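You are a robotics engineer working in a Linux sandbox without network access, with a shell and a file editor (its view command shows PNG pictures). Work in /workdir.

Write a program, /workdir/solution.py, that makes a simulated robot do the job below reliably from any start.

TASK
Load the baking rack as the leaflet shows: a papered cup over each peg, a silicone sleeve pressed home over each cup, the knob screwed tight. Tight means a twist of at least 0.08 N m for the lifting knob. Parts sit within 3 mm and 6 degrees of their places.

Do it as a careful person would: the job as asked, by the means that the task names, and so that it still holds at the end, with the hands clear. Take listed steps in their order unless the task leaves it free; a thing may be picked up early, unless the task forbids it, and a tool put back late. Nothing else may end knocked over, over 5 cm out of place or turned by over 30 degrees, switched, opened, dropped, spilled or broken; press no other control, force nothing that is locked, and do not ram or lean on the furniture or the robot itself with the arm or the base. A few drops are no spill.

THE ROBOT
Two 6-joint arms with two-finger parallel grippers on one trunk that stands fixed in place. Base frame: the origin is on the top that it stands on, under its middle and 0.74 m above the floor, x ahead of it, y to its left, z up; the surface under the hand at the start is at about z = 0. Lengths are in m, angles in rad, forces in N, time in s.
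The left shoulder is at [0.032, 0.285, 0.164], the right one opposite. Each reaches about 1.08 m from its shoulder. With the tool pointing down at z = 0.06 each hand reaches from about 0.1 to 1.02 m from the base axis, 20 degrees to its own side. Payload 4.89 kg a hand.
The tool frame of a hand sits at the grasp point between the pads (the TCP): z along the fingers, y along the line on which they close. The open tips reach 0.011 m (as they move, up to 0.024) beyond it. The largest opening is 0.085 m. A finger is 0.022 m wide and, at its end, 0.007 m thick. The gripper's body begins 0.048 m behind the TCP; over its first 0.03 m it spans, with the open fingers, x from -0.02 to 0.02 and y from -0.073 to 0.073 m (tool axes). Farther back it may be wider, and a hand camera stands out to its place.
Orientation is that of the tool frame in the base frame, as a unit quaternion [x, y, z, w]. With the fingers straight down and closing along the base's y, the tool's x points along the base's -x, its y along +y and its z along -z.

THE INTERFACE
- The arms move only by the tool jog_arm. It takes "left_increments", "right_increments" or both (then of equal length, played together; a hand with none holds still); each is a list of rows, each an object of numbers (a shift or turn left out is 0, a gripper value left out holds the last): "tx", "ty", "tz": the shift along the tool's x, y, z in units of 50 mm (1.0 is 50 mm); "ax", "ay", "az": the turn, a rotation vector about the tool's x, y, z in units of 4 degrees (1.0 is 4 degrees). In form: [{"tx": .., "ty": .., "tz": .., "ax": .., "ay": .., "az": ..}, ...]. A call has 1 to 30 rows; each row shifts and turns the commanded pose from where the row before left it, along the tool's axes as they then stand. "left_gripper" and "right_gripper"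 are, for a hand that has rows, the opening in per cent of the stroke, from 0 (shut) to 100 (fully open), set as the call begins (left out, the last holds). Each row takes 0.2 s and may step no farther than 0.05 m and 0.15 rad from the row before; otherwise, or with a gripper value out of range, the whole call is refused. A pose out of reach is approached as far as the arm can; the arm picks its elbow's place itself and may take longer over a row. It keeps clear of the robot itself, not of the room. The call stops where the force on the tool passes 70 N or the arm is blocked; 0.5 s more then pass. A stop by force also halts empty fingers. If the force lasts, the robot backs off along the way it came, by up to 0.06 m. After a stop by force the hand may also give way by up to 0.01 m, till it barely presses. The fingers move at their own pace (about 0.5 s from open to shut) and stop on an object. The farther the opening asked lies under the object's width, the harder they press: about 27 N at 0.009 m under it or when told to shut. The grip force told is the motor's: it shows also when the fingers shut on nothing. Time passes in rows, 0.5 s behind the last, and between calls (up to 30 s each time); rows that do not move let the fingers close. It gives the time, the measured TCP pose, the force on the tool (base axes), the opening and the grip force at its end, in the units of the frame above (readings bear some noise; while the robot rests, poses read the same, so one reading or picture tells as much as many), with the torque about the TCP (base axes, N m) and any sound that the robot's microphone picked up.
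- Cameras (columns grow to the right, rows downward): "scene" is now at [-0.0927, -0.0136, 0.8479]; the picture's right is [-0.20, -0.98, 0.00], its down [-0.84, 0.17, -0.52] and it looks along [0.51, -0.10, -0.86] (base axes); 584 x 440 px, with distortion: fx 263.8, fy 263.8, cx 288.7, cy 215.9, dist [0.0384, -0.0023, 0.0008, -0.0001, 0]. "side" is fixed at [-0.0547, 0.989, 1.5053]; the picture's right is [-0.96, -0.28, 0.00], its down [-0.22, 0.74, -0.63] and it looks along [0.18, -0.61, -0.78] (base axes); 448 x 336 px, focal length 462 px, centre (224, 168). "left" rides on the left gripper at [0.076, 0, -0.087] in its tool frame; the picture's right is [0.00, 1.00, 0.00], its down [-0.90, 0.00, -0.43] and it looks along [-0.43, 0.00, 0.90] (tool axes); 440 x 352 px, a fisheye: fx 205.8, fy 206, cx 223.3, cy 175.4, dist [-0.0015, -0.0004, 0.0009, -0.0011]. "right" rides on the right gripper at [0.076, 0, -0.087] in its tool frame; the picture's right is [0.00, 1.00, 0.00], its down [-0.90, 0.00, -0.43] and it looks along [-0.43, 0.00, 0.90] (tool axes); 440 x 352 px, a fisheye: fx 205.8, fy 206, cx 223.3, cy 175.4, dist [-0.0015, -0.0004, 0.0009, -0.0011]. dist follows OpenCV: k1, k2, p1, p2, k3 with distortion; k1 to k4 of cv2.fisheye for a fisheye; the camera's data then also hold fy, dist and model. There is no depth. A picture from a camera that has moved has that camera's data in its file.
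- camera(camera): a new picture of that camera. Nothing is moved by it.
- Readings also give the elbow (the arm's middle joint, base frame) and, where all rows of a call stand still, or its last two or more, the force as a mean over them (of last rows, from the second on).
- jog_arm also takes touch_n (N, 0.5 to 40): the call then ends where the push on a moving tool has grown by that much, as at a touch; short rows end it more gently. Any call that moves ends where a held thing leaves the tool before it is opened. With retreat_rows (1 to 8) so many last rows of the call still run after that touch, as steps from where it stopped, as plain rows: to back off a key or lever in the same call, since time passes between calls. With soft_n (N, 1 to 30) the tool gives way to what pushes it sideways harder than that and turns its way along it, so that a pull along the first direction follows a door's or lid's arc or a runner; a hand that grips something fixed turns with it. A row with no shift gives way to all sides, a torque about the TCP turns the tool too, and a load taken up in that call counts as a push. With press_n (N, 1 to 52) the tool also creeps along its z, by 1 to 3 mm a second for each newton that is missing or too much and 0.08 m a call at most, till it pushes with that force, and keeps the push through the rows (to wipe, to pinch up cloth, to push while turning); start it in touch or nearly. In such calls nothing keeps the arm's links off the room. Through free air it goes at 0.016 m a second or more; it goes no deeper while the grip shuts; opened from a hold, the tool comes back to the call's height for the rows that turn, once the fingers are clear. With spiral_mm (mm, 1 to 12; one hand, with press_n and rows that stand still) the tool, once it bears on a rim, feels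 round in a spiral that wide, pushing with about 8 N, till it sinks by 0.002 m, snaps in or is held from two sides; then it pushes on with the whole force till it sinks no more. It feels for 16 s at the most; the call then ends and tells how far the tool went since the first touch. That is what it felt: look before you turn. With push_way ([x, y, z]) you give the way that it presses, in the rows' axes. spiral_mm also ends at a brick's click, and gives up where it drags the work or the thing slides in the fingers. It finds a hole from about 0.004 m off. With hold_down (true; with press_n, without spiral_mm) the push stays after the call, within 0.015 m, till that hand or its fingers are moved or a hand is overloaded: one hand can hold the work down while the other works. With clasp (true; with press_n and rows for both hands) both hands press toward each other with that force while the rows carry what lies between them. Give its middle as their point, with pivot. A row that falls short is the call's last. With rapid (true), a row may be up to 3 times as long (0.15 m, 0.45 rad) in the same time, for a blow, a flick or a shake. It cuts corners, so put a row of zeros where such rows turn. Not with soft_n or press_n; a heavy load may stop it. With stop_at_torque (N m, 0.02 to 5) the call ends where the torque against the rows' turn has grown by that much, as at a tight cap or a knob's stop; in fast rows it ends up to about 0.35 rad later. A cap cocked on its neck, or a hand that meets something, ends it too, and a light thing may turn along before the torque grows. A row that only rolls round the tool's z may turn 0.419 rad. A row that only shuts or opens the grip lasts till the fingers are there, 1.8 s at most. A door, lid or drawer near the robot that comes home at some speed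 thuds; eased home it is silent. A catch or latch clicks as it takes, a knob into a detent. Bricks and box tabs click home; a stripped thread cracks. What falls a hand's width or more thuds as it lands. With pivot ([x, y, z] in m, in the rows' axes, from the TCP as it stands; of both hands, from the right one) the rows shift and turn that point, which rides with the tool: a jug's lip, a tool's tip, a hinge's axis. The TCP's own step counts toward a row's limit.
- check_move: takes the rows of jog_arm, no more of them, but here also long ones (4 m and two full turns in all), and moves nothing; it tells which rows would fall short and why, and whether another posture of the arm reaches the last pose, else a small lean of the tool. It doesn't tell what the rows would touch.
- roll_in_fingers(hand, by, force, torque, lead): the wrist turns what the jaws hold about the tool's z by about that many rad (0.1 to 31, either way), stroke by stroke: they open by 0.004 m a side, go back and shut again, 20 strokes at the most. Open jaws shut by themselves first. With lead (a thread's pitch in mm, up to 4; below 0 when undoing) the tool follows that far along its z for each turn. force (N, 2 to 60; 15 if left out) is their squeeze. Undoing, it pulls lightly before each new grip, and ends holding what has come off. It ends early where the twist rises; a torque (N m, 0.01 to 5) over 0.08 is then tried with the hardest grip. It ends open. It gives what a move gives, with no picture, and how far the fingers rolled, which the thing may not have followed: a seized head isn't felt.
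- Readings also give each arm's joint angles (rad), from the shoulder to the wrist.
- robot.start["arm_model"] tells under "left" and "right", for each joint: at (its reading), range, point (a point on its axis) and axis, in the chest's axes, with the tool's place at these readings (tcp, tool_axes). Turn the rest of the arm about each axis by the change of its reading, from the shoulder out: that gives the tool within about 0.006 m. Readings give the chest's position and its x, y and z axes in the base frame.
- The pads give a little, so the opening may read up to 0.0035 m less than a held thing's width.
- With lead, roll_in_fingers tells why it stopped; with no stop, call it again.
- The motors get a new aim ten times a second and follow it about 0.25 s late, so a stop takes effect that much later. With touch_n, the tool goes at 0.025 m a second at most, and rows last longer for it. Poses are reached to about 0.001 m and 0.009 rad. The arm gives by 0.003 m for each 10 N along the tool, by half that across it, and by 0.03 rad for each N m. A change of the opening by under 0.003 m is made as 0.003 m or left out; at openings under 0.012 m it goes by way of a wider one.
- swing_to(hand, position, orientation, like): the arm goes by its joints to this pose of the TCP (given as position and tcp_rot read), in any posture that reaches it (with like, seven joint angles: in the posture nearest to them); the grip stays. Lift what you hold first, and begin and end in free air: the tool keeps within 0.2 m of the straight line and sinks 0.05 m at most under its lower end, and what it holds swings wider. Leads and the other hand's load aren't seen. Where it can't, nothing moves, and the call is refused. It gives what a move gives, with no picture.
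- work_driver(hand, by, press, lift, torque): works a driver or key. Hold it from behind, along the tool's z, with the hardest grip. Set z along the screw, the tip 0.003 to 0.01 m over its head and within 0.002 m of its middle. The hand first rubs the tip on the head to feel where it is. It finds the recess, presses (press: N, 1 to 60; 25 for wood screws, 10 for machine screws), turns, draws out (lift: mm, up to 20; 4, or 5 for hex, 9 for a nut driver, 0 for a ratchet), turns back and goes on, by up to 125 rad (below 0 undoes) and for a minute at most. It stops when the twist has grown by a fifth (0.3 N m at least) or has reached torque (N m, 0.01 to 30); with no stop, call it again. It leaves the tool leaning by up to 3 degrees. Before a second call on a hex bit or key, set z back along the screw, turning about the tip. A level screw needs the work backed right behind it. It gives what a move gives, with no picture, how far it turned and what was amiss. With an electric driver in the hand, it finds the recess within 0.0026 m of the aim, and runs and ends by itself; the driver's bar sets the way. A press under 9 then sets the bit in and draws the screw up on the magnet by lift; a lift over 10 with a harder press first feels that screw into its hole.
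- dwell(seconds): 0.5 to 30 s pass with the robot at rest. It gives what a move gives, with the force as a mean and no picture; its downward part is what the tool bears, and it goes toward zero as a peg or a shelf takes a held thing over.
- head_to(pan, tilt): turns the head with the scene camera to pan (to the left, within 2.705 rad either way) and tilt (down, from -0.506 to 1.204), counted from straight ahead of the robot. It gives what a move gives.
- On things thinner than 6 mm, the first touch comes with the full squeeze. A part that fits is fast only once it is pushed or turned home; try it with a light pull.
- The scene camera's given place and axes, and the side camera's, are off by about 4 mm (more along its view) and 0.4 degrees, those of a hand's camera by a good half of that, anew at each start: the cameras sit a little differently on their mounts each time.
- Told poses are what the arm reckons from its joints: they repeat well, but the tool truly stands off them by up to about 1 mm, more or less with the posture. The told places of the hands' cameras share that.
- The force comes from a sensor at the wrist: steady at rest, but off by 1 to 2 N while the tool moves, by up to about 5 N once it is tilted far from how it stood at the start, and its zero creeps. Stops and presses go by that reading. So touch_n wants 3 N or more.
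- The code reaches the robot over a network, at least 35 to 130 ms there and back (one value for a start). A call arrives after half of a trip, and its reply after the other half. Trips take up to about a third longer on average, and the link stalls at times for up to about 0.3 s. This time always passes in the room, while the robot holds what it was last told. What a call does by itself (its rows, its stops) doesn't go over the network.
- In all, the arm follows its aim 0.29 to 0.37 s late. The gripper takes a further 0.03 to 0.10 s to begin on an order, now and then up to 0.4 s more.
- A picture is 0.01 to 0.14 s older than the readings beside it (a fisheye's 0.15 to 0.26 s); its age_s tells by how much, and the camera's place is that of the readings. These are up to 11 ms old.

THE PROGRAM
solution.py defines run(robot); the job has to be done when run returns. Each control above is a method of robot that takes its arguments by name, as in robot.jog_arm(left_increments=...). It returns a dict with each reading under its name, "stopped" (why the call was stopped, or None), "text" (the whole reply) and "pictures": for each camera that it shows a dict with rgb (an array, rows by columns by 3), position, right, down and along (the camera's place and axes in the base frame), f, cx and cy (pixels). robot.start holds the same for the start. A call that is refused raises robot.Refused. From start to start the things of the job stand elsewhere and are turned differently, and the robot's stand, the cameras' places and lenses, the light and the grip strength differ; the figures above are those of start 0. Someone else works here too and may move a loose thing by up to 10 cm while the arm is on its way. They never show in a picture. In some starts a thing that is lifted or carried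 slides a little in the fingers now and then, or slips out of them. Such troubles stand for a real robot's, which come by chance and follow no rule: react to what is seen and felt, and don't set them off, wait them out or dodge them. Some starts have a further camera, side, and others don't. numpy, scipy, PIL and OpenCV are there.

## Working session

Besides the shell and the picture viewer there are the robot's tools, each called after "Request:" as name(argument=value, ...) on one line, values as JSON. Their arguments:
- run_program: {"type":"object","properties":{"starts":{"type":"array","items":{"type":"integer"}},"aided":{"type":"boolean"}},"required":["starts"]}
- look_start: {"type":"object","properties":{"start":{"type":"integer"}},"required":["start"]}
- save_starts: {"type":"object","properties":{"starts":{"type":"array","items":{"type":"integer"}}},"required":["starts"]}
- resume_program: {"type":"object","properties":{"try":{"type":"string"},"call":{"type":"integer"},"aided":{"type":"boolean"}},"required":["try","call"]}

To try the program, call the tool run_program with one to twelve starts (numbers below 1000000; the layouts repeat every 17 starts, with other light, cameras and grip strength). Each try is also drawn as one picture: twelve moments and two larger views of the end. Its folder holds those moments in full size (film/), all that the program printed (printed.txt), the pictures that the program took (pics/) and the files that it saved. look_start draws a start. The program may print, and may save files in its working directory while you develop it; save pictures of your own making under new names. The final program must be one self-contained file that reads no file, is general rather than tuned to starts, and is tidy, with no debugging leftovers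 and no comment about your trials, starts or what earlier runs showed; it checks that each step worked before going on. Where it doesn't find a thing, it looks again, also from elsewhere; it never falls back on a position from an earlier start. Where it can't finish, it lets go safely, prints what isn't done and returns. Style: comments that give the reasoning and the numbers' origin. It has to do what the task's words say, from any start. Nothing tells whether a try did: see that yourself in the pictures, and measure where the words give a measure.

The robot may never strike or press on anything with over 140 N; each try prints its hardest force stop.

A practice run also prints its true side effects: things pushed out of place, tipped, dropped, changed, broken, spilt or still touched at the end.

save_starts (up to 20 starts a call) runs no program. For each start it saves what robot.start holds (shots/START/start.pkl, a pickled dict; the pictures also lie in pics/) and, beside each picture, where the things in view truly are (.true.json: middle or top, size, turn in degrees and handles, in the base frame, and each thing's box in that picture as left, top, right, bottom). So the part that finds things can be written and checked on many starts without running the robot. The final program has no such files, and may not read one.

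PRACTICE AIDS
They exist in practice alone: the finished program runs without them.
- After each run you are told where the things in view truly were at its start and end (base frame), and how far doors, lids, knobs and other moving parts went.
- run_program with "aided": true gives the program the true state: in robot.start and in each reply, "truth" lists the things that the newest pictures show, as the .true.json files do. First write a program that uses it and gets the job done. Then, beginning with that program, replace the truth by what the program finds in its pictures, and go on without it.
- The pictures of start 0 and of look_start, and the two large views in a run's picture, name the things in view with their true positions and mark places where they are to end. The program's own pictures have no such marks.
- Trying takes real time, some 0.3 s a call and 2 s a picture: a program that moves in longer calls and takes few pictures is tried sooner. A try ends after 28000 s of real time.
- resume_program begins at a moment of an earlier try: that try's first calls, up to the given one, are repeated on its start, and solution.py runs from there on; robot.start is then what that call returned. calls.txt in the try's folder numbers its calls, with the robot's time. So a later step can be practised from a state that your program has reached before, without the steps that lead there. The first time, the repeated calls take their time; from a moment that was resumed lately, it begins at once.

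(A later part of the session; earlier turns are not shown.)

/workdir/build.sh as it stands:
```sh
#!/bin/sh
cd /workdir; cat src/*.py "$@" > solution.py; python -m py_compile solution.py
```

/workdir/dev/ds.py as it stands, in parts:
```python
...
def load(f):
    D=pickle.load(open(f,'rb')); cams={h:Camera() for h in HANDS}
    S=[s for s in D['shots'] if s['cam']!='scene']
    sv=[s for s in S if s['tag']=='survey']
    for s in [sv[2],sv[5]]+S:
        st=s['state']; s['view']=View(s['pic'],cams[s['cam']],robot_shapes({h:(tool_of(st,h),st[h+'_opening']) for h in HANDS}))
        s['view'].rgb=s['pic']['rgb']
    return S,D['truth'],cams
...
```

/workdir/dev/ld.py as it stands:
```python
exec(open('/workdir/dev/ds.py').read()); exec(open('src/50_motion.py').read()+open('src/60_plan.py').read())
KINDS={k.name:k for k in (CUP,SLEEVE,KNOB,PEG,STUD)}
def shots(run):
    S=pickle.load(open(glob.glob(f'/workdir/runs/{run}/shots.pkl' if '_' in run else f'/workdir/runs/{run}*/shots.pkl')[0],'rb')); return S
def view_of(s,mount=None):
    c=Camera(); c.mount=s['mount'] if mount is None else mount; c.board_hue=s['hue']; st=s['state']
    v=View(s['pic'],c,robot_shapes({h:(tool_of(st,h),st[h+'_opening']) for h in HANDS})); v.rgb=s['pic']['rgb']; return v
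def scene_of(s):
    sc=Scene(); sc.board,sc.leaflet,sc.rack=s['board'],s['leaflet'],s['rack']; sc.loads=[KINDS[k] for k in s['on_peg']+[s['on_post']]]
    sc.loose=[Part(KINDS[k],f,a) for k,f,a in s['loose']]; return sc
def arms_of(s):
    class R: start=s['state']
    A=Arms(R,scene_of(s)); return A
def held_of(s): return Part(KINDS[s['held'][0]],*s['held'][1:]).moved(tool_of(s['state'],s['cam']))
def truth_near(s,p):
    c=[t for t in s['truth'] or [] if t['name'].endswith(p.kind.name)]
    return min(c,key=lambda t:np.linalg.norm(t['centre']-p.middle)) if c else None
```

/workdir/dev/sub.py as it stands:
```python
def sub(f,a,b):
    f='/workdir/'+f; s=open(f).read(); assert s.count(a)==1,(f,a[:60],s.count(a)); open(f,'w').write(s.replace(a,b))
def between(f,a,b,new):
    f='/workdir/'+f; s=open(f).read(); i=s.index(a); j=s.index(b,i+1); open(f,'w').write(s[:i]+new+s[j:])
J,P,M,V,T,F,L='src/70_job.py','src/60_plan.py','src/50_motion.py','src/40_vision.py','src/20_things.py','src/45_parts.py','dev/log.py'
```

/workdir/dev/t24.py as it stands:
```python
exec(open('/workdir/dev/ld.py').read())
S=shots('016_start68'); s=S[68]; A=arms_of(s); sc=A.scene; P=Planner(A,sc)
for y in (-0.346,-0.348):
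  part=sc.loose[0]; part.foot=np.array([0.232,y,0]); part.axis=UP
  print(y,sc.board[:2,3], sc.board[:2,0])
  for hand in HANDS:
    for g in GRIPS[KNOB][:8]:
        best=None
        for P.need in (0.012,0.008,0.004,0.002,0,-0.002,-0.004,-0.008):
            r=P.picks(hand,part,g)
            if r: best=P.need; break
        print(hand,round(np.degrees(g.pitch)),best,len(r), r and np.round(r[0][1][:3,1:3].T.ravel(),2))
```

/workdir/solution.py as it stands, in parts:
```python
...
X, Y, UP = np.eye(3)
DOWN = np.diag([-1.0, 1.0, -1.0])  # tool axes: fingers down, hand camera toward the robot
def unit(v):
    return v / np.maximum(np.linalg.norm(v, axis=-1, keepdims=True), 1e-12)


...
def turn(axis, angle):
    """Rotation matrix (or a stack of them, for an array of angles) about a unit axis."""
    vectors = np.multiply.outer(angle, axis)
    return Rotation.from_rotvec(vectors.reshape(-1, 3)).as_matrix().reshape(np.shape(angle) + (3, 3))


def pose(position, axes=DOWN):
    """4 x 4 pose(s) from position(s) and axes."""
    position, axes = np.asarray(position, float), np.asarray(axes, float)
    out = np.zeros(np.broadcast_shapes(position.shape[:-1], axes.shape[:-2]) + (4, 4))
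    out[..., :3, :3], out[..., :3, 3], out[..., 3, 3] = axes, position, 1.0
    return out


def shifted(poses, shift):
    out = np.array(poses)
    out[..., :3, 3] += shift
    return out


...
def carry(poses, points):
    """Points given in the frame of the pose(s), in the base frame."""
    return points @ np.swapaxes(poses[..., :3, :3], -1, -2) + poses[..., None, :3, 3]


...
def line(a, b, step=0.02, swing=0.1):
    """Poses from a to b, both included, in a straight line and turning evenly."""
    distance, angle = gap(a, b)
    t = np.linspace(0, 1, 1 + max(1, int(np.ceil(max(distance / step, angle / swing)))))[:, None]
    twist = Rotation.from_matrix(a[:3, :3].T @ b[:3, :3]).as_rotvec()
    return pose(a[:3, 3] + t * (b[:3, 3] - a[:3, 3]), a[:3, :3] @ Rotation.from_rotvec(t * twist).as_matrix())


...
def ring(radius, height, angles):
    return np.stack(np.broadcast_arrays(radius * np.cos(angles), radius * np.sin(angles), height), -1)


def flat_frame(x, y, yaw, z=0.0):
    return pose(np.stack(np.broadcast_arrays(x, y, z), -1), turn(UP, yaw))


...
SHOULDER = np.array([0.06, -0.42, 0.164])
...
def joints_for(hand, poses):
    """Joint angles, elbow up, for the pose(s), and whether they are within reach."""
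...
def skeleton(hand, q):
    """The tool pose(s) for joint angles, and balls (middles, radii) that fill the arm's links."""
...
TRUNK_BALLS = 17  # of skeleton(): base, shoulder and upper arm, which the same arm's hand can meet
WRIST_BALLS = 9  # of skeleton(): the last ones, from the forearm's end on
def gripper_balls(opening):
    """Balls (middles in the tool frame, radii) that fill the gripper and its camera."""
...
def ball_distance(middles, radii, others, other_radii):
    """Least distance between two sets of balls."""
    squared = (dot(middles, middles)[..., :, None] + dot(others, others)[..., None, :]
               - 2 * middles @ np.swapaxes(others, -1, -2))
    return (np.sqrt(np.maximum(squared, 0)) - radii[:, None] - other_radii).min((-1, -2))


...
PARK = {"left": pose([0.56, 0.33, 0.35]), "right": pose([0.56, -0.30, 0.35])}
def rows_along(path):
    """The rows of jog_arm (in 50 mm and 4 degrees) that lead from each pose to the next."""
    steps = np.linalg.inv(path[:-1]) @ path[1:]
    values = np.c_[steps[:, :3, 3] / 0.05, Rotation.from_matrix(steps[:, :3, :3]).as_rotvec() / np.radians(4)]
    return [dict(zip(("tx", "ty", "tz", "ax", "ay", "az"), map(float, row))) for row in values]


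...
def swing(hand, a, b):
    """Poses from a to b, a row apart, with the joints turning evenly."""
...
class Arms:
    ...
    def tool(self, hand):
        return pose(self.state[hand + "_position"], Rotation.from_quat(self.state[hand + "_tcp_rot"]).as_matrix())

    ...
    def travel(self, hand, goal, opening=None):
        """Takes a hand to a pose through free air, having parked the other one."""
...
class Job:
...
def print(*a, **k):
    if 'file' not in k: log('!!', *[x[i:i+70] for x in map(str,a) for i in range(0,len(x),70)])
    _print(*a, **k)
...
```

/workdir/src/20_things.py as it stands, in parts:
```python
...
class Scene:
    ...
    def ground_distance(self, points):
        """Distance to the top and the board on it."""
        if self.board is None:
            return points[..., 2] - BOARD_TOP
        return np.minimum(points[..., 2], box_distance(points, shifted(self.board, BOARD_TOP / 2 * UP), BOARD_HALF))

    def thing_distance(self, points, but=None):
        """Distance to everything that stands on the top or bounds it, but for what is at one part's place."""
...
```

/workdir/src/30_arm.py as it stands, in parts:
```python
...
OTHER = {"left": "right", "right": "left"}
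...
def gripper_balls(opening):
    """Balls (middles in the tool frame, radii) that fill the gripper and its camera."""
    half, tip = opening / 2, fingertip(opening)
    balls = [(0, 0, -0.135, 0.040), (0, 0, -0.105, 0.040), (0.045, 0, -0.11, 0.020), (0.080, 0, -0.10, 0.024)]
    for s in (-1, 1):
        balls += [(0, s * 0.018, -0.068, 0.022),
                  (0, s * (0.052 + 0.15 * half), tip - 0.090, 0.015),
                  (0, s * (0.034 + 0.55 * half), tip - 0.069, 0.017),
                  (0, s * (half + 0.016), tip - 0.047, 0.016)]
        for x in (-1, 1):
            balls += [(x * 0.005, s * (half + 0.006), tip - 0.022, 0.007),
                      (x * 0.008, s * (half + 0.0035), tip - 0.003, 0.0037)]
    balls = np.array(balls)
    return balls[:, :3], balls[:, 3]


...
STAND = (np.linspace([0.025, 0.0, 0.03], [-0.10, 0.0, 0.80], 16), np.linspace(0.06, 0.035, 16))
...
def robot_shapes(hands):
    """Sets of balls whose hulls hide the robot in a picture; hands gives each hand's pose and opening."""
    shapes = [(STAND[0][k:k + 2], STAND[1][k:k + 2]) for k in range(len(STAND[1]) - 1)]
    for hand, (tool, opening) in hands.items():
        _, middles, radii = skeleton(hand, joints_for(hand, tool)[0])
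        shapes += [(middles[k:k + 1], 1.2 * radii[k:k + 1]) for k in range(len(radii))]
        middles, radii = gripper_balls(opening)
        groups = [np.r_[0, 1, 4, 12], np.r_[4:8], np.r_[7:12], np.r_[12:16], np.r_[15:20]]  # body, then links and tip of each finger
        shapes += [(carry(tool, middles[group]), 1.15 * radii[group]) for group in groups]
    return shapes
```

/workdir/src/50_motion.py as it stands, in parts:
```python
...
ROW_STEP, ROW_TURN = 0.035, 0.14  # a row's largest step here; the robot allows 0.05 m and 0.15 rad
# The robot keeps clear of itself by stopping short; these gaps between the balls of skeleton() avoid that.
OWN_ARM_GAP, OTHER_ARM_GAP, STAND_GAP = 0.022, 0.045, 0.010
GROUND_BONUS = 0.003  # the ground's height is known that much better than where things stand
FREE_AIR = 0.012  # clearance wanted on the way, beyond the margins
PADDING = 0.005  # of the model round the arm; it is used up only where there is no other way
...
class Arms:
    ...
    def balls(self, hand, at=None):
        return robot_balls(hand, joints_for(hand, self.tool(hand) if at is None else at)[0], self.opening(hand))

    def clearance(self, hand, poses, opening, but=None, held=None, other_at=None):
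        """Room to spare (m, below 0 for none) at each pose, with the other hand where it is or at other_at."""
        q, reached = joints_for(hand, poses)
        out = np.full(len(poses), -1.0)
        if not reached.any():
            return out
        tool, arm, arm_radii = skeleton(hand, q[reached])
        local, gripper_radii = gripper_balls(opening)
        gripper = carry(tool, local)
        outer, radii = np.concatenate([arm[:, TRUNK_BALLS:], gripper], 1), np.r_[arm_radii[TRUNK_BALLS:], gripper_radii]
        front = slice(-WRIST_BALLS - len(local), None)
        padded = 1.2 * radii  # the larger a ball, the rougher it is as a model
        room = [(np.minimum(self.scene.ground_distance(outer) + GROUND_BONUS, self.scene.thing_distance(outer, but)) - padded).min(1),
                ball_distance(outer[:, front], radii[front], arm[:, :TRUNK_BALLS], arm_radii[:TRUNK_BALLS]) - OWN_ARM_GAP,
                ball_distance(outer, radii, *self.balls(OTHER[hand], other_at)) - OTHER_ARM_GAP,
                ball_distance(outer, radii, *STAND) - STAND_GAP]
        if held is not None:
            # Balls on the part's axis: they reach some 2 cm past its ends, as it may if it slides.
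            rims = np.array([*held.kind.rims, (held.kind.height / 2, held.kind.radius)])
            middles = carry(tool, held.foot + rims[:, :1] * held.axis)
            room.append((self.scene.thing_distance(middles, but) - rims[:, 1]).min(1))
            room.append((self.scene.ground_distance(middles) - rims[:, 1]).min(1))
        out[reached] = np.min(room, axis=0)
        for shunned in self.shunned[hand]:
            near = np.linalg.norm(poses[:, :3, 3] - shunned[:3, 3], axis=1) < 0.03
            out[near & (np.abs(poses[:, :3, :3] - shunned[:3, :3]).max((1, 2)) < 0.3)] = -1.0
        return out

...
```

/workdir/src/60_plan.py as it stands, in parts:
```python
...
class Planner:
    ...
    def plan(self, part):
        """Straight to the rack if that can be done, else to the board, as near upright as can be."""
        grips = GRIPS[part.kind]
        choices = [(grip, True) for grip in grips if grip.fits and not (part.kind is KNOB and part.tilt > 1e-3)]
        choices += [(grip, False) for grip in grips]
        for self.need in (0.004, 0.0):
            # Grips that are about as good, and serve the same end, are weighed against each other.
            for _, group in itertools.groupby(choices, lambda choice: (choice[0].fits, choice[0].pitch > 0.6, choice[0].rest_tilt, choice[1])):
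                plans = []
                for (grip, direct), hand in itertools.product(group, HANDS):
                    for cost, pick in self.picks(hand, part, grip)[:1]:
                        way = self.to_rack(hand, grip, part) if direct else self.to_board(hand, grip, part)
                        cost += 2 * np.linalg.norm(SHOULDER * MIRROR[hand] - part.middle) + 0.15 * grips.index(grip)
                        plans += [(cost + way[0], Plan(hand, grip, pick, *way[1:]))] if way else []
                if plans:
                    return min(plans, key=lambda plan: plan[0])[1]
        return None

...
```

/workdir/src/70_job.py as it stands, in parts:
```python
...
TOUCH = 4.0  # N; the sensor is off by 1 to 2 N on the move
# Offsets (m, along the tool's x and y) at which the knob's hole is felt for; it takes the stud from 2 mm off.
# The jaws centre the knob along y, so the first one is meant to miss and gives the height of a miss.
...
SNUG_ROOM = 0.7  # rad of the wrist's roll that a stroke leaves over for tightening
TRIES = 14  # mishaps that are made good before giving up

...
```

```bash
cd /workdir && cat > dev/probe_self.py <<'EOF'


def run(robot):
    import pickle
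    job = Job(robot); arms = job.arms; hand = "right"
    job.scene.leaflet = flat_frame(0.55, 0.0, 0.0)
    arms.travel("left", PARK["left"], 0.03); arms.travel("right", PARK["right"], 0.03)
    rng = np.random.default_rng(1); out = []
    def own(poses):
        q, ok = joints_for(hand, poses); tool, arm, ar = skeleton(hand, q); l, gr = gripper_balls(0.03)
        outer, r = np.concatenate([arm[:, -WRIST_BALLS:], carry(tool, l)], 1), np.r_[ar[-WRIST_BALLS:], gr]
        return np.where(ok, ball_distance(outer, r, arm[:, :TRUNK_BALLS], ar[:TRUNK_BALLS]), -1)
    while len(out) < 260:
        a = rng.uniform(0, 6.28)
        axes = turn(ring(1.0, 0.0, a), abs(rng.normal(0, 0.35))) @ turn(UP, rng.uniform(0, 6.28)) @ DOWN
        goal = pose([rng.uniform(0.08, 0.30), rng.uniform(-0.5, -0.08), rng.uniform(0.03, 0.16)], axes)
        g = own(goal[None])[0]
        if not 0.0 < g < 0.03: continue
        out_dir = unit((goal[:3, 3] - SHOULDER) * [1, 1, 0])
        top = shifted(goal, 0.07 * out_dir + 0.05 * UP) if len(out) % 2 else shifted(goal, 0.14 * UP + 0.03 * out_dir)
        if own(top[None])[0] < 0.055: continue
        first = swing(hand, arms.tool(hand), top)
        if own(first).min() < 0.05: continue
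        first = first[np.unique(np.linspace(0, len(first) - 1, 10).astype(int))]
        down = line(top, goal, np.linalg.norm(top[:3, 3] - goal[:3, 3]) / 19.5)
        path = np.concatenate([first, down[1:]])
        try: reply = robot.check_move(right_increments=rows_along(path))
        except robot.Refused as e: reply = {"text": "refused " + str(e)}
        out.append((path, len(first), {k: v for k, v in reply.items() if k in ("text", "stopped")}))
    pickle.dump(out, open("self.pkl", "wb"))
    for o in out[:4]: print(o[2]["text"][:500])
EOF
cat src/*.py > solution.py; echo "def log(*a): pass" >> solution.py; cat dev/probe_self.py >> solution.py
```

```text
(no output)
```

Request:
run_program(starts=[6], aided=true)

```text
start 6: the program ran to its end; ended at 30 s after 262 calls; force stops 0; side effects: none; picture: runs/017_start6/film.png
truly, at the start (base frame, m): papered shot cup middle [0.109, 0.188, 0.019], turned -77.0 degrees; papered shot cup middle [0.357, 0.246, 0.039], turned -55.0 degrees; papered shot cup middle [0.401, 0.09, 0.032], turned -144.0 degrees; papered shot cup middle [0.31, 0.149, 0.039], turned -97.0 degrees; silicone sleeve middle [0.127, -0.23, 0.032], turned -18.0 degrees; silicone sleeve middle [0.402, -0.17, 0.026], turned -154.0 degrees; silicone sleeve middle [0.235, -0.195, 0.037], turned -148.0 degrees; silicone sleeve middle [0.35, -0.357, 0.031], turned -97.0 degrees; lifting knob middle [0.273, -0.392, 0.011], turned -150.0 degrees; baking rack leaflet middle [0.561, -0.015, 0.133], turned -90.0 degrees; baking rack middle [0.26, 0.0, 0.061], turned -90.0 degrees; baking work board middle [0.26, 0.0, 0.006], turned -90.0 degrees
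truly, at the end (base frame, m): papered shot cup middle [0.109, 0.188, 0.019], turned -77.0 degrees; papered shot cup middle [0.357, 0.246, 0.039], turned -55.0 degrees; papered shot cup middle [0.401, 0.09, 0.032], turned -144.0 degrees; papered shot cup middle [0.31, 0.149, 0.039], turned -97.0 degrees; silicone sleeve middle [0.127, -0.23, 0.032], turned -18.0 degrees; silicone sleeve middle [0.402, -0.17, 0.026], turned -154.0 degrees; silicone sleeve middle [0.235, -0.195, 0.037], turned -148.0 degrees; silicone sleeve middle [0.35, -0.357, 0.031], turned -97.0 degrees; lifting knob middle [0.273, -0.392, 0.011], turned -150.0 degrees; baking rack leaflet middle [0.561, -0.015, 0.133], turned -90.0 degrees
right hand would fall short: row 29 (row 29: the arm would meet the robot's body; short by 0.01 m and 0.0 rad; no clear posture reaches the last pose from here; it does with the tool turned by [-0.14, 0.227, 0.0] rad about the base axes)
every row is in reach
every row is in reach
every row is in reach
```

```bash
cd /workdir && cat > dev/t26.py <<'EOF'
exec(open('/workdir/dev/ld.py').read())
import re,collections
out=pickle.load(open('runs/017_start6/self.pkl','rb')); hand='right'
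def D(T):
    q,ok=joints_for(hand,T); tool,arm,ar=skeleton(hand,q); l,gr=gripper_balls(0.03)
    o,r=np.concatenate([arm[-WRIST_BALLS:],carry(tool,l)]),np.r_[ar[-WRIST_BALLS:],gr]
    return np.linalg.norm(o[:,None]-arm[:TRUNK_BALLS],axis=-1)-r[:,None]-ar[:TRUNK_BALLS],q
why=collections.Counter(); good=[]; bad=[]
for path,n,rep in out:
    t=rep['text']; m=re.search(r'\(row (\d+): ([^;]*);',t)
    why[m[2] if m else t[:40]]+=1
    k=int(m[1]) if m else len(path)
    good+=[D(T)[0] for T in path[n:k]]
    if m:
        d,q=D(path[k]); bad.append((d.min(),np.unravel_index(d.argmin(),d.shape),q,k,n,m[2],d))
print(why)
for b in sorted(bad,key=lambda b:-b[0])[:40]: print(round(b[0],3),tuple(map(int,b[1])),np.round(b[2],2),b[3],b[5][:30])
pickle.dump((good,bad),open('/tmp/gb.pkl','wb'))
G=np.array(good); print(np.round(G.min(0)[[*range(13),13,14,15,16,21,22,23,24]]*1000).astype(int))
EOF
python dev/t26.py
```

```text
Counter({"the arm would meet the robot's body": 146, 'every row is in reach': 114})
0.126 (16, 7) [-0.8  -1.02  2.41  1.69  1.54  2.68] 9 the arm would meet the robot's
0.078 (28, 6) [-1.21 -0.96  2.33  1.37  1.65  0.02] 16 the arm would meet the robot's
0.077 (15, 7) [-0.9  -0.93  2.48  1.63  1.41  0.87] 17 the arm would meet the robot's
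0.077 (16, 6) [-0.7  -0.96  2.38  1.48  1.65  1.37] 16 the arm would meet the robot's
0.065 (18, 7) [-1.03 -0.97  2.42  1.47  1.58  2.6 ] 17 the arm would meet the robot's
0.052 (22, 5) [-0.95 -0.94  2.68  1.84  1.6  -2.47] 24 the arm would meet the robot's
0.05 (15, 7) [-0.7  -0.98  2.58  1.65  1.43  2.3 ] 22 the arm would meet the robot's
0.049 (15, 7) [-0.68 -1.05  2.5   1.56  1.35  0.99] 20 the arm would meet the robot's
0.048 (0, 3) [-1.11 -1.    2.71  1.8   1.68  2.67] 23 the arm would meet the robot's
0.047 (12, 6) [-0.73 -0.93  2.54  1.69  1.73 -0.06] 26 the arm would meet the robot's
0.042 (28, 7) [-1.03 -0.96  2.44  1.39  1.44 -0.54] 23 the arm would meet the robot's
0.041 (23, 6) [-1.16 -0.96  2.5   1.52  1.49 -2.17] 21 the arm would meet the robot's
0.041 (24, 7) [-0.96 -0.95  2.51  1.5   1.57 -0.73] 23 the arm would meet the robot's
0.041 (23, 5) [ 0.31 -1.06  2.68  1.68  1.7  -2.75] 26 the arm would meet the robot's
0.039 (15, 6) [-0.81 -0.93  2.56  1.62  1.58  1.08] 25 the arm would meet the robot's
0.035 (10, 7) [-1.11 -0.59  2.7   1.63  1.16  2.43] 24 the arm would meet the robot's
0.034 (12, 6) [-0.7  -0.95  2.59  1.77  1.52 -0.32] 28 the arm would meet the robot's
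0.032 (14, 7) [ 0.02 -0.48  2.7   1.72  1.62  2.6 ] 24 the arm would meet the robot's
0.031 (22, 6) [ 0.14 -0.84  2.73  1.83  1.37 -2.23] 26 the arm would meet the robot's
0.031 (26, 1) [-0.24 -0.4   2.62  1.71  2.05 -1.55] 26 the arm would meet the robot's
0.031 (12, 7) [-0.71 -1.03  2.54  1.52  1.49 -0.  ] 23 the arm would meet the robot's
0.03 (26, 7) [ 0.05 -0.67  2.41  1.34  1.53 -1.98] 24 the arm would meet the robot's
0.029 (16, 6) [-0.57 -0.73  2.51  1.46  1.65  2.29] 25 the arm would meet the robot's
0.029 (15, 7) [-0.95 -0.71  2.62  1.56  1.45  2.58] 26 the arm would meet the robot's
0.029 (23, 5) [-0.27 -0.92  2.64  1.59  1.62 -2.69] 27 the arm would meet the robot's
0.029 (22, 6) [ 0.18 -1.03  2.67  1.73  1.4  -2.31] 26 the arm would meet the robot's
0.029 (23, 7) [-0.86 -0.83  2.59  1.29  1.08  2.54] 24 the arm would meet the robot's
0.028 (12, 6) [-0.74 -0.92  2.55  1.55  1.49 -0.38] 27 the arm would meet the robot's
0.028 (20, 7) [-0.38 -0.49  2.37  1.28  1.51  1.62] 20 the arm would meet the robot's
0.027 (14, 7) [ 0.41 -0.79  2.74  1.79  1.23  0.75] 28 the arm would meet the robot's
0.027 (22, 6) [-1.19 -0.91  2.65  1.67  1.37 -2.4 ] 22 the arm would meet the robot's
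0.027 (0, 3) [ 0.39 -0.73  2.77  1.9   1.44  1.25] 28 the arm would meet the robot's
0.027 (22, 6) [ 0.33 -0.95  2.69  1.8   1.49 -2.03] 29 the arm would meet the robot's
0.027 (14, 7) [-0.64 -0.83  2.7   1.82  1.52  1.9 ] 27 the arm would meet the robot's
0.026 (22, 5) [-1.38 -0.56  2.7   1.72  1.74 -2.47] 26 the arm would meet the robot's
0.026 (22, 6) [-0.12 -0.82  2.65  1.67  1.42 -2.39] 27 the arm would meet the robot's
0.026 (23, 7) [ 0.24 -0.78  2.57  1.57  1.56 -1.06] 27 the arm would meet the robot's
0.026 (12, 3) [-0.26 -0.97  2.6   1.6   1.72 -0.9 ] 23 the arm would meet the robot's
0.026 (23, 7) [-1.09 -0.83  2.58  1.54  1.36 -2.43] 29 the arm would meet the robot's
0.026 (22, 7) [-0.91 -0.84  2.68  1.67  1.27 -2.53] 29 the arm would meet the robot's
[[148 104  62  23  58  75  98 126 116 108 114 132 160 196 236 279 325]
 [150 106  65  27  49  55  70  92  86  76  83 104 135 174 217 263 310]
 [161 119  81  47  55  49  52  65  64  53  61  84 119 160 205 252 301]
 [180 142 107  77  75  58  49  50  57  45  53  78 113 155 201 249 298]
 [193 156 123  87  88  72  64  65  71  71  88 112 142 180 222 267 314]
 [207 167 132 102 102  87  79  80  87 106 136 174 199 230 267 307 350]
 [211 169 131  98 102  90  86  90  95 110 137 160 183 213 249 288 331]
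 [189 156 129 102  96  77  64  60  70  89 120 158 201 236 275 317 361]
 [148 119  97  80  80  69  52  39  54  76 110 151 196 244 287 321 358]
 [118  92  76  60  58  49  50  32  53  77 112 152 194 237 273 310 350]
 [ 93  71  57  47  42  35  38  32  46  72 106 145 187 227 262 301 343]
 [100  69  50  40  45  38  39  39  48  64  94 134 177 210 242 279 320]
 [ 80  44  18   8  13   5  15  12  23  28  54  94 137 170 202 239 280]
 [ 84  65  49  41  43  42  38  32  43  69  99 139 184 226 267 311 357]
 [ 71  45  30  21  19  13  23  21  32  56  79 115 157 198 238 282 328]
 [ 57  38  28  19  25  22  23  20  32  51  81 121 164 202 245 291 338]
 [ 48  36  24  15  21  27  24  11  34  53  88 132 169 211 256 303 352]
 [ 74  57  43  41  39  32  29  31  40  78 120 161 194 229 269 312 357]
 [ 59  34  28  24  25  13  18  20  30  59  91 132 172 210 249 292 336]
 [ 46  30  24  27  21  14  20  17  33  59  97 138 177 215 256 300 347]
 [ 39  31  23  33  25  18  20  21  33  66 106 146 182 223 267 313 360]]
```

```bash
cd /workdir && cat > dev/t27.py <<'EOF'
exec(open('/workdir/dev/ld.py').read())
import re
out=pickle.load(open('runs/017_start6/self.pkl','rb')); hand='right'
good=[];bad=[];last=[]
for path,n,rep in out:
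    m=re.search(r'\(row (\d+): ([^;]*);',rep['text']); k=int(m[1]) if m else len(path)
    good+=list(path[n:k]); bad+=[path[k]] if m else []
good,bad=np.array(good),np.array(bad)
def gaps(P,op,extra=None):
    q,ok=joints_for(hand,P); tool,arm,ar=skeleton(hand,q); l,gr=gripper_balls(op)
    o,r=np.concatenate([arm[:,-WRIST_BALLS:],carry(tool,l)],1),np.r_[ar[-WRIST_BALLS:],gr]
    return ball_distance(o,r,arm[:,:17],ar[:17]), ball_distance(arm,ar,*STAND), ball_distance(arm[:,17:],ar[17:],*STAND)
for op in (0.03,0.06,0.085):
    g,gs,_=gaps(good,op); b,bs,bs2=gaps(bad,op)
    keep=bs>0.03
    print(op,'good lowest',np.round(np.sort(g)[[0,5,20,50,100,200]],3),'bad top',np.round(np.sort(b[keep])[::-1][:14],3),'bad pct',np.round(np.percentile(b[keep],[10,50,90]),3),keep.sum())
print('stand: good lowest',np.round(np.sort(gs)[:8],3)); b,bs,bs2=gaps(bad,.03); print('bad w/ own gap>.035',np.round(np.c_[b,bs,bs2][b>.035],3))
EOF
python dev/t27.py
```

```text
0.03 good lowest [0.005 0.011 0.015 0.018 0.021 0.025] bad top [0.041 0.035 0.032 0.031 0.031 0.03  0.029 0.029 0.029 0.028 0.027 0.027 0.027 0.026] bad pct [0.013 0.021 0.027] 103
0.06 good lowest [0.004 0.009 0.012 0.016 0.018 0.022] bad top [0.038 0.035 0.031 0.029 0.027 0.026 0.025 0.025 0.025 0.024 0.024 0.024 0.023 0.023] bad pct [0.01  0.017 0.024] 103
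0.085 good lowest [-0.003  0.002  0.007  0.011  0.014  0.017] bad top [0.036 0.035 0.029 0.026 0.025 0.024 0.024 0.024 0.024 0.023 0.023 0.022 0.022 0.021] bad pct [0.005 0.013 0.023] 103
stand: good lowest [-0.041 -0.041 -0.041 -0.041 -0.039 -0.039 -0.039 -0.039]
bad w/ own gap>.035 [[ 0.048 -0.045 -0.045]
 [ 0.078 -0.02  -0.02 ]
 [ 0.077  0.012  0.012]
 [ 0.049  0.02   0.02 ]
 [ 0.065 -0.043 -0.043]
 [ 0.05   0.01   0.01 ]
 [ 0.041  0.155  0.201]
 [ 0.039 -0.023 -0.023]
 [ 0.052 -0.043 -0.043]
 [ 0.042 -0.043 -0.043]
 [ 0.041 -0.047 -0.047]
 [ 0.041 -0.028 -0.028]
 [ 0.077 -0.038 -0.038]
 [ 0.126 -0.025 -0.025]
 [ 0.047 -0.001 -0.001]]
```

```bash
cd /workdir && cat > /tmp/e3.py <<'EOF'
exec(open('/workdir/dev/sub.py').read())
A='src/30_arm.py'
sub(A,'''            balls += [(x * 0.005, s * (half + 0.006), tip - 0.022, 0.007),
''','''            balls += [(x * 0.005, s * (half + 0.006), tip - 0.022, 0.007),
                      (x * 0.007, s * (half + 0.004), tip - 0.011, 0.0047),
''')
sub(A,'[np.r_[0, 1, 4, 12], np.r_[4:8], np.r_[7:12], np.r_[12:16], np.r_[15:20]]','[np.r_[0, 1, 4, 14], np.r_[4:8], np.r_[7:14], np.r_[14:18], np.r_[17:24]]')
sub(M,'''# The robot keeps clear of itself by stopping short; these gaps between the balls of skeleton() avoid that.
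OWN_ARM_GAP, OTHER_ARM_GAP, STAND_GAP = 0.022, 0.045, 0.010
''','''# The robot keeps clear of itself by stopping short; these gaps between the balls of skeleton() avoid that.
# For a hand and its own shoulder, check_move puts the limit anywhere from 0.015 to 0.035, so that gap counts half.
OWN_ARM_GAP, OTHER_ARM_GAP, STAND_GAP = 0.030, 0.045, 0.010
''')
sub(M,"ball_distance(outer[:, front], radii[front], arm[:, :TRUNK_BALLS], arm_radii[:TRUNK_BALLS]) - OWN_ARM_GAP,","(ball_distance(outer[:, front], radii[front], arm[:, :TRUNK_BALLS], arm_radii[:TRUNK_BALLS]) - OWN_ARM_GAP) / 2,")
sub(P,"for self.need in (0.004, 0.0):","for self.need in (0.004, 0.0, -0.004):  # the last uses up the model's padding; the hand feels its way in")
between(J,"# Offsets (m, along the tool's x and y)","TIGHT =",'''# Offsets (m, along the tool's x and y) at which the knob's hole is felt for; it takes the stud from 1 mm off.
# The jaws centre the knob along y, so the first one is meant to miss and gives the height of a miss.
PROBES = np.array([(0, 0.0045)] + sorted(((0.0015 * (i + j % 2 / 2), 0.0013 * j) for i in range(-3, 4) for j in range(-2, 3)),
                                         key=lambda offset: np.hypot(offset[0], 1.3 * offset[1]))[:27])
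''')
sub(J,'TRIES = 14','TRIES = 20')
EOF
python /tmp/e3.py; python dev/t24.py | head -18; cat dev/mc.py | head -50; python - <<'EOF'
import numpy as np
P=np.array([(0, 0.0045)] + sorted(((0.0015 * (i + j % 2 / 2), 0.0013 * j) for i in range(-3, 4) for j in range(-2, 3)), key=lambda offset: np.hypot(offset[0], 1.3 * offset[1]))[:27]); print(np.round(P*1000,2).tolist())
EOF
```

```text
-0.346 [0.3101 0.0002] [1.     0.0009]
left 0 -0.008 15 [ 0.97  0.26  0.    0.    0.   -1.  ]
left 0 -0.008 15 [ 0.97  0.26  0.    0.    0.   -1.  ]
left 15 -0.002 1 [-0.97  0.26  0.   -0.07 -0.25 -0.97]
left 15 -0.002 1 [ 0.97 -0.26  0.   -0.07 -0.25 -0.97]
left 30 -0.002 1 [-0.97  0.26  0.   -0.13 -0.48 -0.87]
left 30 -0.002 1 [ 0.97 -0.26  0.   -0.13 -0.48 -0.87]
left 45 -0.002 1 [-0.97  0.26  0.   -0.18 -0.68 -0.71]
left 45 -0.002 1 [ 0.97 -0.26  0.   -0.18 -0.68 -0.71]
right 0 None 0 []
right 0 None 0 []
right 15 -0.004 1 [-0.87  0.5   0.   -0.13 -0.22 -0.97]
right 15 -0.004 1 [ 0.87 -0.5   0.   -0.13 -0.22 -0.97]
right 30 -0.002 1 [-0.97  0.26  0.   -0.13 -0.48 -0.87]
right 30 -0.002 1 [ 0.97 -0.26  0.   -0.13 -0.48 -0.87]
right 45 0 1 [-1.    0.    0.   -0.   -0.71 -0.71]
right 45 0 1 [ 1.   -0.    0.   -0.   -0.71 -0.71]
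-0.348 [0.3101 0.0002] [1.     0.0009]
exec(open('/workdir/dev/ld.py').read())
import os
if not os.path.exists('v/scenes.pkl'):
    out=[]
    for d in sorted(glob.glob('runs/01[024]_*')):
        S=shots(os.path.basename(d)); s=dict(S[10]); s.pop('pic'); out.append((os.path.basename(d),s))
    pickle.dump(out,open('v/scenes.pkl','wb'))
SC=pickle.load(open('v/scenes.pkl','rb'))
def case(seed):
    rng=np.random.default_rng(seed); name,s=SC[rng.integers(len(SC))]; s=dict(s,state=dict(s['state']))
    for h in HANDS: s['state'].update({h+'_position':PARK[h][:3,3],h+'_tcp_rot':[0,1,0,0],h+'_opening':.085})
    A=arms_of(s); sc=A.scene; P=Planner(A,sc); p=sc.loose[rng.integers(len(sc.loose))]; kind=p.kind
    order=[CUP,SLEEVE,KNOB]; i=order.index(kind)
    same=[q for q in sc.loose if q.kind is kind and q is not p]; n=rng.integers(len(same)+1)
    sc.loose=[q for q in sc.loose if order.index(q.kind)>i]+same[:n]
    loads=[[PEG,CUP,SLEEVE][i]]*(n+1)+[[CUP,SLEEVE,SLEEVE][i]]*(3-n); sc.loads=[loads[k] for k in rng.permutation(4)]+[STUD]
    mode=rng.choice(['moved','side','inverted'],p=[.55,.35,.1])
    for _ in range(200):
        a=rng.uniform(0,7); r=rng.uniform(.03,.1) if mode=='moved' else rng.uniform(0,.09)
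        axis={'moved':p.axis if p.tilt>1.4 else UP,'side':ring(np.sin(ON_SIDE[kind]),np.cos(ON_SIDE[kind]),rng.uniform(0,7)),'inverted':-UP}[mode]
        q=Part.about(kind,sc.resting(kind,axis,p.middle+ring(r,0.,a)),axis); pts=q.rim_points(); g=sc.ground_height(pts)
        rb=min(ball_distance(pts,np.zeros(len(pts)),*b) for b in (A.balls('left'),A.balls('right'),STAND))
        if g.min()==g.max() and sc.thing_distance(pts).min()>.004 and rb>.01: break
    else: return None
    sc.loose.append(q); return name,mode,A,P,q
def setpose(A,h,t,o): A.state.update({h+'_position':t[:3,3],h+'_tcp_rot':Rotation.from_matrix(t[:3,:3]).as_quat(),h+'_opening':o})
def solve(A,P,q):
    sc=A.scene; hist=[]
    for step in range(6):
        pl=P.plan(q)
        if pl is None: return 'NOPLAN',hist
        h=pl.hand; hist.append(f"{h[0]}{np.degrees(pl.grip.pitch):.0f}"); before=backed(pl.pick,STAND_OFF); o=pl.grip.opening
        vp=P.viewpoint(h,q.middle,o,[before])
        for t in ([vp] if vp is not None else [])+[before]:
            if A.route(h,A.tool(h),t,max(o,A.opening(h))) is None: return 'NOROUTE-in',hist
            setpose(A,h,t,o)
        sc.loose.remove(q); A.held[h]=pl.grip.held; setpose(A,h,shifted(pl.pick,.04*UP),pl.grip.width)
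        rise=.04 if pl.seat is None else sc.loads[pl.seat].height+.02
        if A.route(h,A.tool(h),shifted(pl.place,rise*UP),pl.grip.width) is None: return 'NOROUTE-carry',hist
        A.held[h]=None; q=pl.grip.held.moved(pl.place); setpose(A,h,backed(pl.place,STAND_OFF),o)
        if q.tilt<1e-3: q.axis=UP
        if pl.seat is None: sc.loose.append(q)
        else: sc.loads[pl.seat]=q.kind
        if A.route(h,A.tool(h),PARK[h],.085) is None: return 'NOROUTE-out',hist
        setpose(A,h,PARK[h],.085)
        if pl.seat is not None: return 'ok',hist
    return 'LOOP',hist
if __name__=='__main__':
  import collections; C=collections.Counter()
  for seed in range(int(sys.argv[1]),int(sys.argv[2])):
[[0.0, 4.5], [0.0, 0.0], [-1.5, 0.0], [1.5, 0.0], [-0.75, -1.3], [-0.75, 1.3], [0.75, -1.3], [0.75, 1.3], [-2.25, -1.3], [-2.25, 1.3], [2.25, -1.3], [2.25, 1.3], [-3.0, 0.0], [3.0, 0.0], [0.0, -2.6], [0.0, 2.6], [-1.5, -2.6], [-1.5, 2.6], [1.5, -2.6], [1.5, 2.6], [-3.75, -1.3], [-3.75, 1.3], [3.75, -1.3], [3.75, 1.3], [-4.5, 0.0], [4.5, 0.0], [-3.0, -2.6], [-3.0, 2.6]]
```

```bash
cd /workdir && cat > /tmp/e4.py <<'EOF'
exec(open('/workdir/dev/sub.py').read())
between(M,"# The robot keeps clear of itself by stopping short","FREE_AIR =",'''# The robot keeps clear of itself by stopping short; these gaps between the balls of skeleton() avoid that.
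# By check_move, the true limits lie up to 0.01 m to either side of them, so room beyond them counts half.
OWN_ARM_GAP, OTHER_ARM_GAP, STAND_GAP = 0.030, 0.045, 0.010
GROUND_BONUS = 0.003  # the ground's height is known that much better than where things stand
''')
between(M,"        room = [(np.minimum(self.scene.ground_distance(outer)","        if held is not None:",'''        ground = (self.scene.ground_distance(outer) - padded).min(1)
        room = [ground + np.minimum(GROUND_BONUS, 2 * ground),
                (self.scene.thing_distance(outer, but) - padded).min(1),
                (ball_distance(outer[:, front], radii[front], arm[:, :TRUNK_BALLS], arm_radii[:TRUNK_BALLS]) - OWN_ARM_GAP) / 2,
                (ball_distance(outer, radii, *self.balls(OTHER[hand], other_at)) - OTHER_ARM_GAP) / 2,
                (ball_distance(outer, radii, *STAND) - STAND_GAP) / 2]
''')
EOF
python /tmp/e4.py; python dev/t24.py | head -17; tail -8 dev/mc.py; (time python dev/mc.py 0 200 > /tmp/mc_a.txt) 2>&1 | grep real & python dev/mc.py 200 400 > /tmp/mc_b.txt; wait; tail -n 12 /tmp/mc_a.txt /tmp/mc_b.txt | cut -c1-250
```

```text
-0.346 [0.3101 0.0002] [1.     0.0009]
left 0 -0.004 2 [ 1. -0.  0.  0.  0. -1.]
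left 0 -0.004 2 [ 1. -0.  0.  0.  0. -1.]
left 15 -0.004 1 [-1.    0.    0.   -0.   -0.26 -0.97]
left 15 -0.004 1 [ 1.   -0.    0.   -0.   -0.26 -0.97]
left 30 -0.004 1 [-1.    0.    0.   -0.   -0.5  -0.87]
left 30 -0.004 1 [ 1.   -0.    0.   -0.   -0.5  -0.87]
left 45 None 0 []
left 45 None 0 []
right 0 None 0 []
right 0 None 0 []
right 15 None 0 []
right 15 None 0 []
right 30 -0.004 1 [-1.    0.    0.   -0.   -0.5  -0.87]
right 30 -0.004 1 [ 1.   -0.    0.   -0.   -0.5  -0.87]
right 45 -0.008 1 [-1.    0.    0.   -0.   -0.71 -0.71]
right 45 -0.008 1 [ 1.   -0.    0.   -0.   -0.71 -0.71]
if __name__=='__main__':
  import collections; C=collections.Counter()
  for seed in range(int(sys.argv[1]),int(sys.argv[2])):
    c=case(seed)
    if not c: continue
    name,mode,A,P,q=c; m=q.middle.copy(); ax=q.axis.copy(); r,hist=solve(A,P,q); C[str(mode),r]+=1
    if r!='ok': print(seed,name[4:],mode,q.kind.name,m[:2].round(3),ax.round(1),r,hist,'rack %.3f'%np.linalg.norm(m[:2]-A.scene.rack[:2,3]),flush=True)
  print(dict(C))
real	2m25.758s
==> /tmp/mc_a.txt <==
45 start31 side sleeve [ 0.11 -0.29] [ 0.8 -0.6 -0.1] NOPLAN [] rack 0.350
74 start4 side cup [0.371 0.291] [ 0.7 -0.7 -0.1] NOPLAN [] rack 0.297
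78 start28 side knob [ 0.107 -0.179] [-0.9  0.5  0. ] NOROUTE-in ['r45'] rack 0.199
186 start0 side knob [ 0.195 -0.425] [-0.2  1.   0. ] NOPLAN [] rack 0.439
{('moved', 'ok'): 103, ('inverted', 'ok'): 27, ('side', 'ok'): 66, ('side', 'NOPLAN'): 3, ('side', 'NOROUTE-in'): 1}

==> /tmp/mc_b.txt <==
249 start28 moved cup [0.497 0.083] [ 1.  -0.  -0.1] NOPLAN [] rack 0.272
263 start30 side sleeve [ 0.14  -0.226] [-0.8  0.6 -0.1] NOROUTE-in ['r45'] rack 0.368
288 start4 side cup [0.396 0.263] [-0.1 -1.  -0.1] NOPLAN [] rack 0.276
373 start24 side cup [0.196 0.388] [-0.3 -0.9 -0.1] NOPLAN [] rack 0.404
{('moved', 'ok'): 106, ('side', 'ok'): 73, ('inverted', 'ok'): 17, ('moved', 'NOPLAN'): 1, ('side', 'NOROUTE-in'): 1, ('side', 'NOPLAN'): 2}
```

```bash
cd /workdir && ./build.sh dev/log.py
```

```text
(no output)
```

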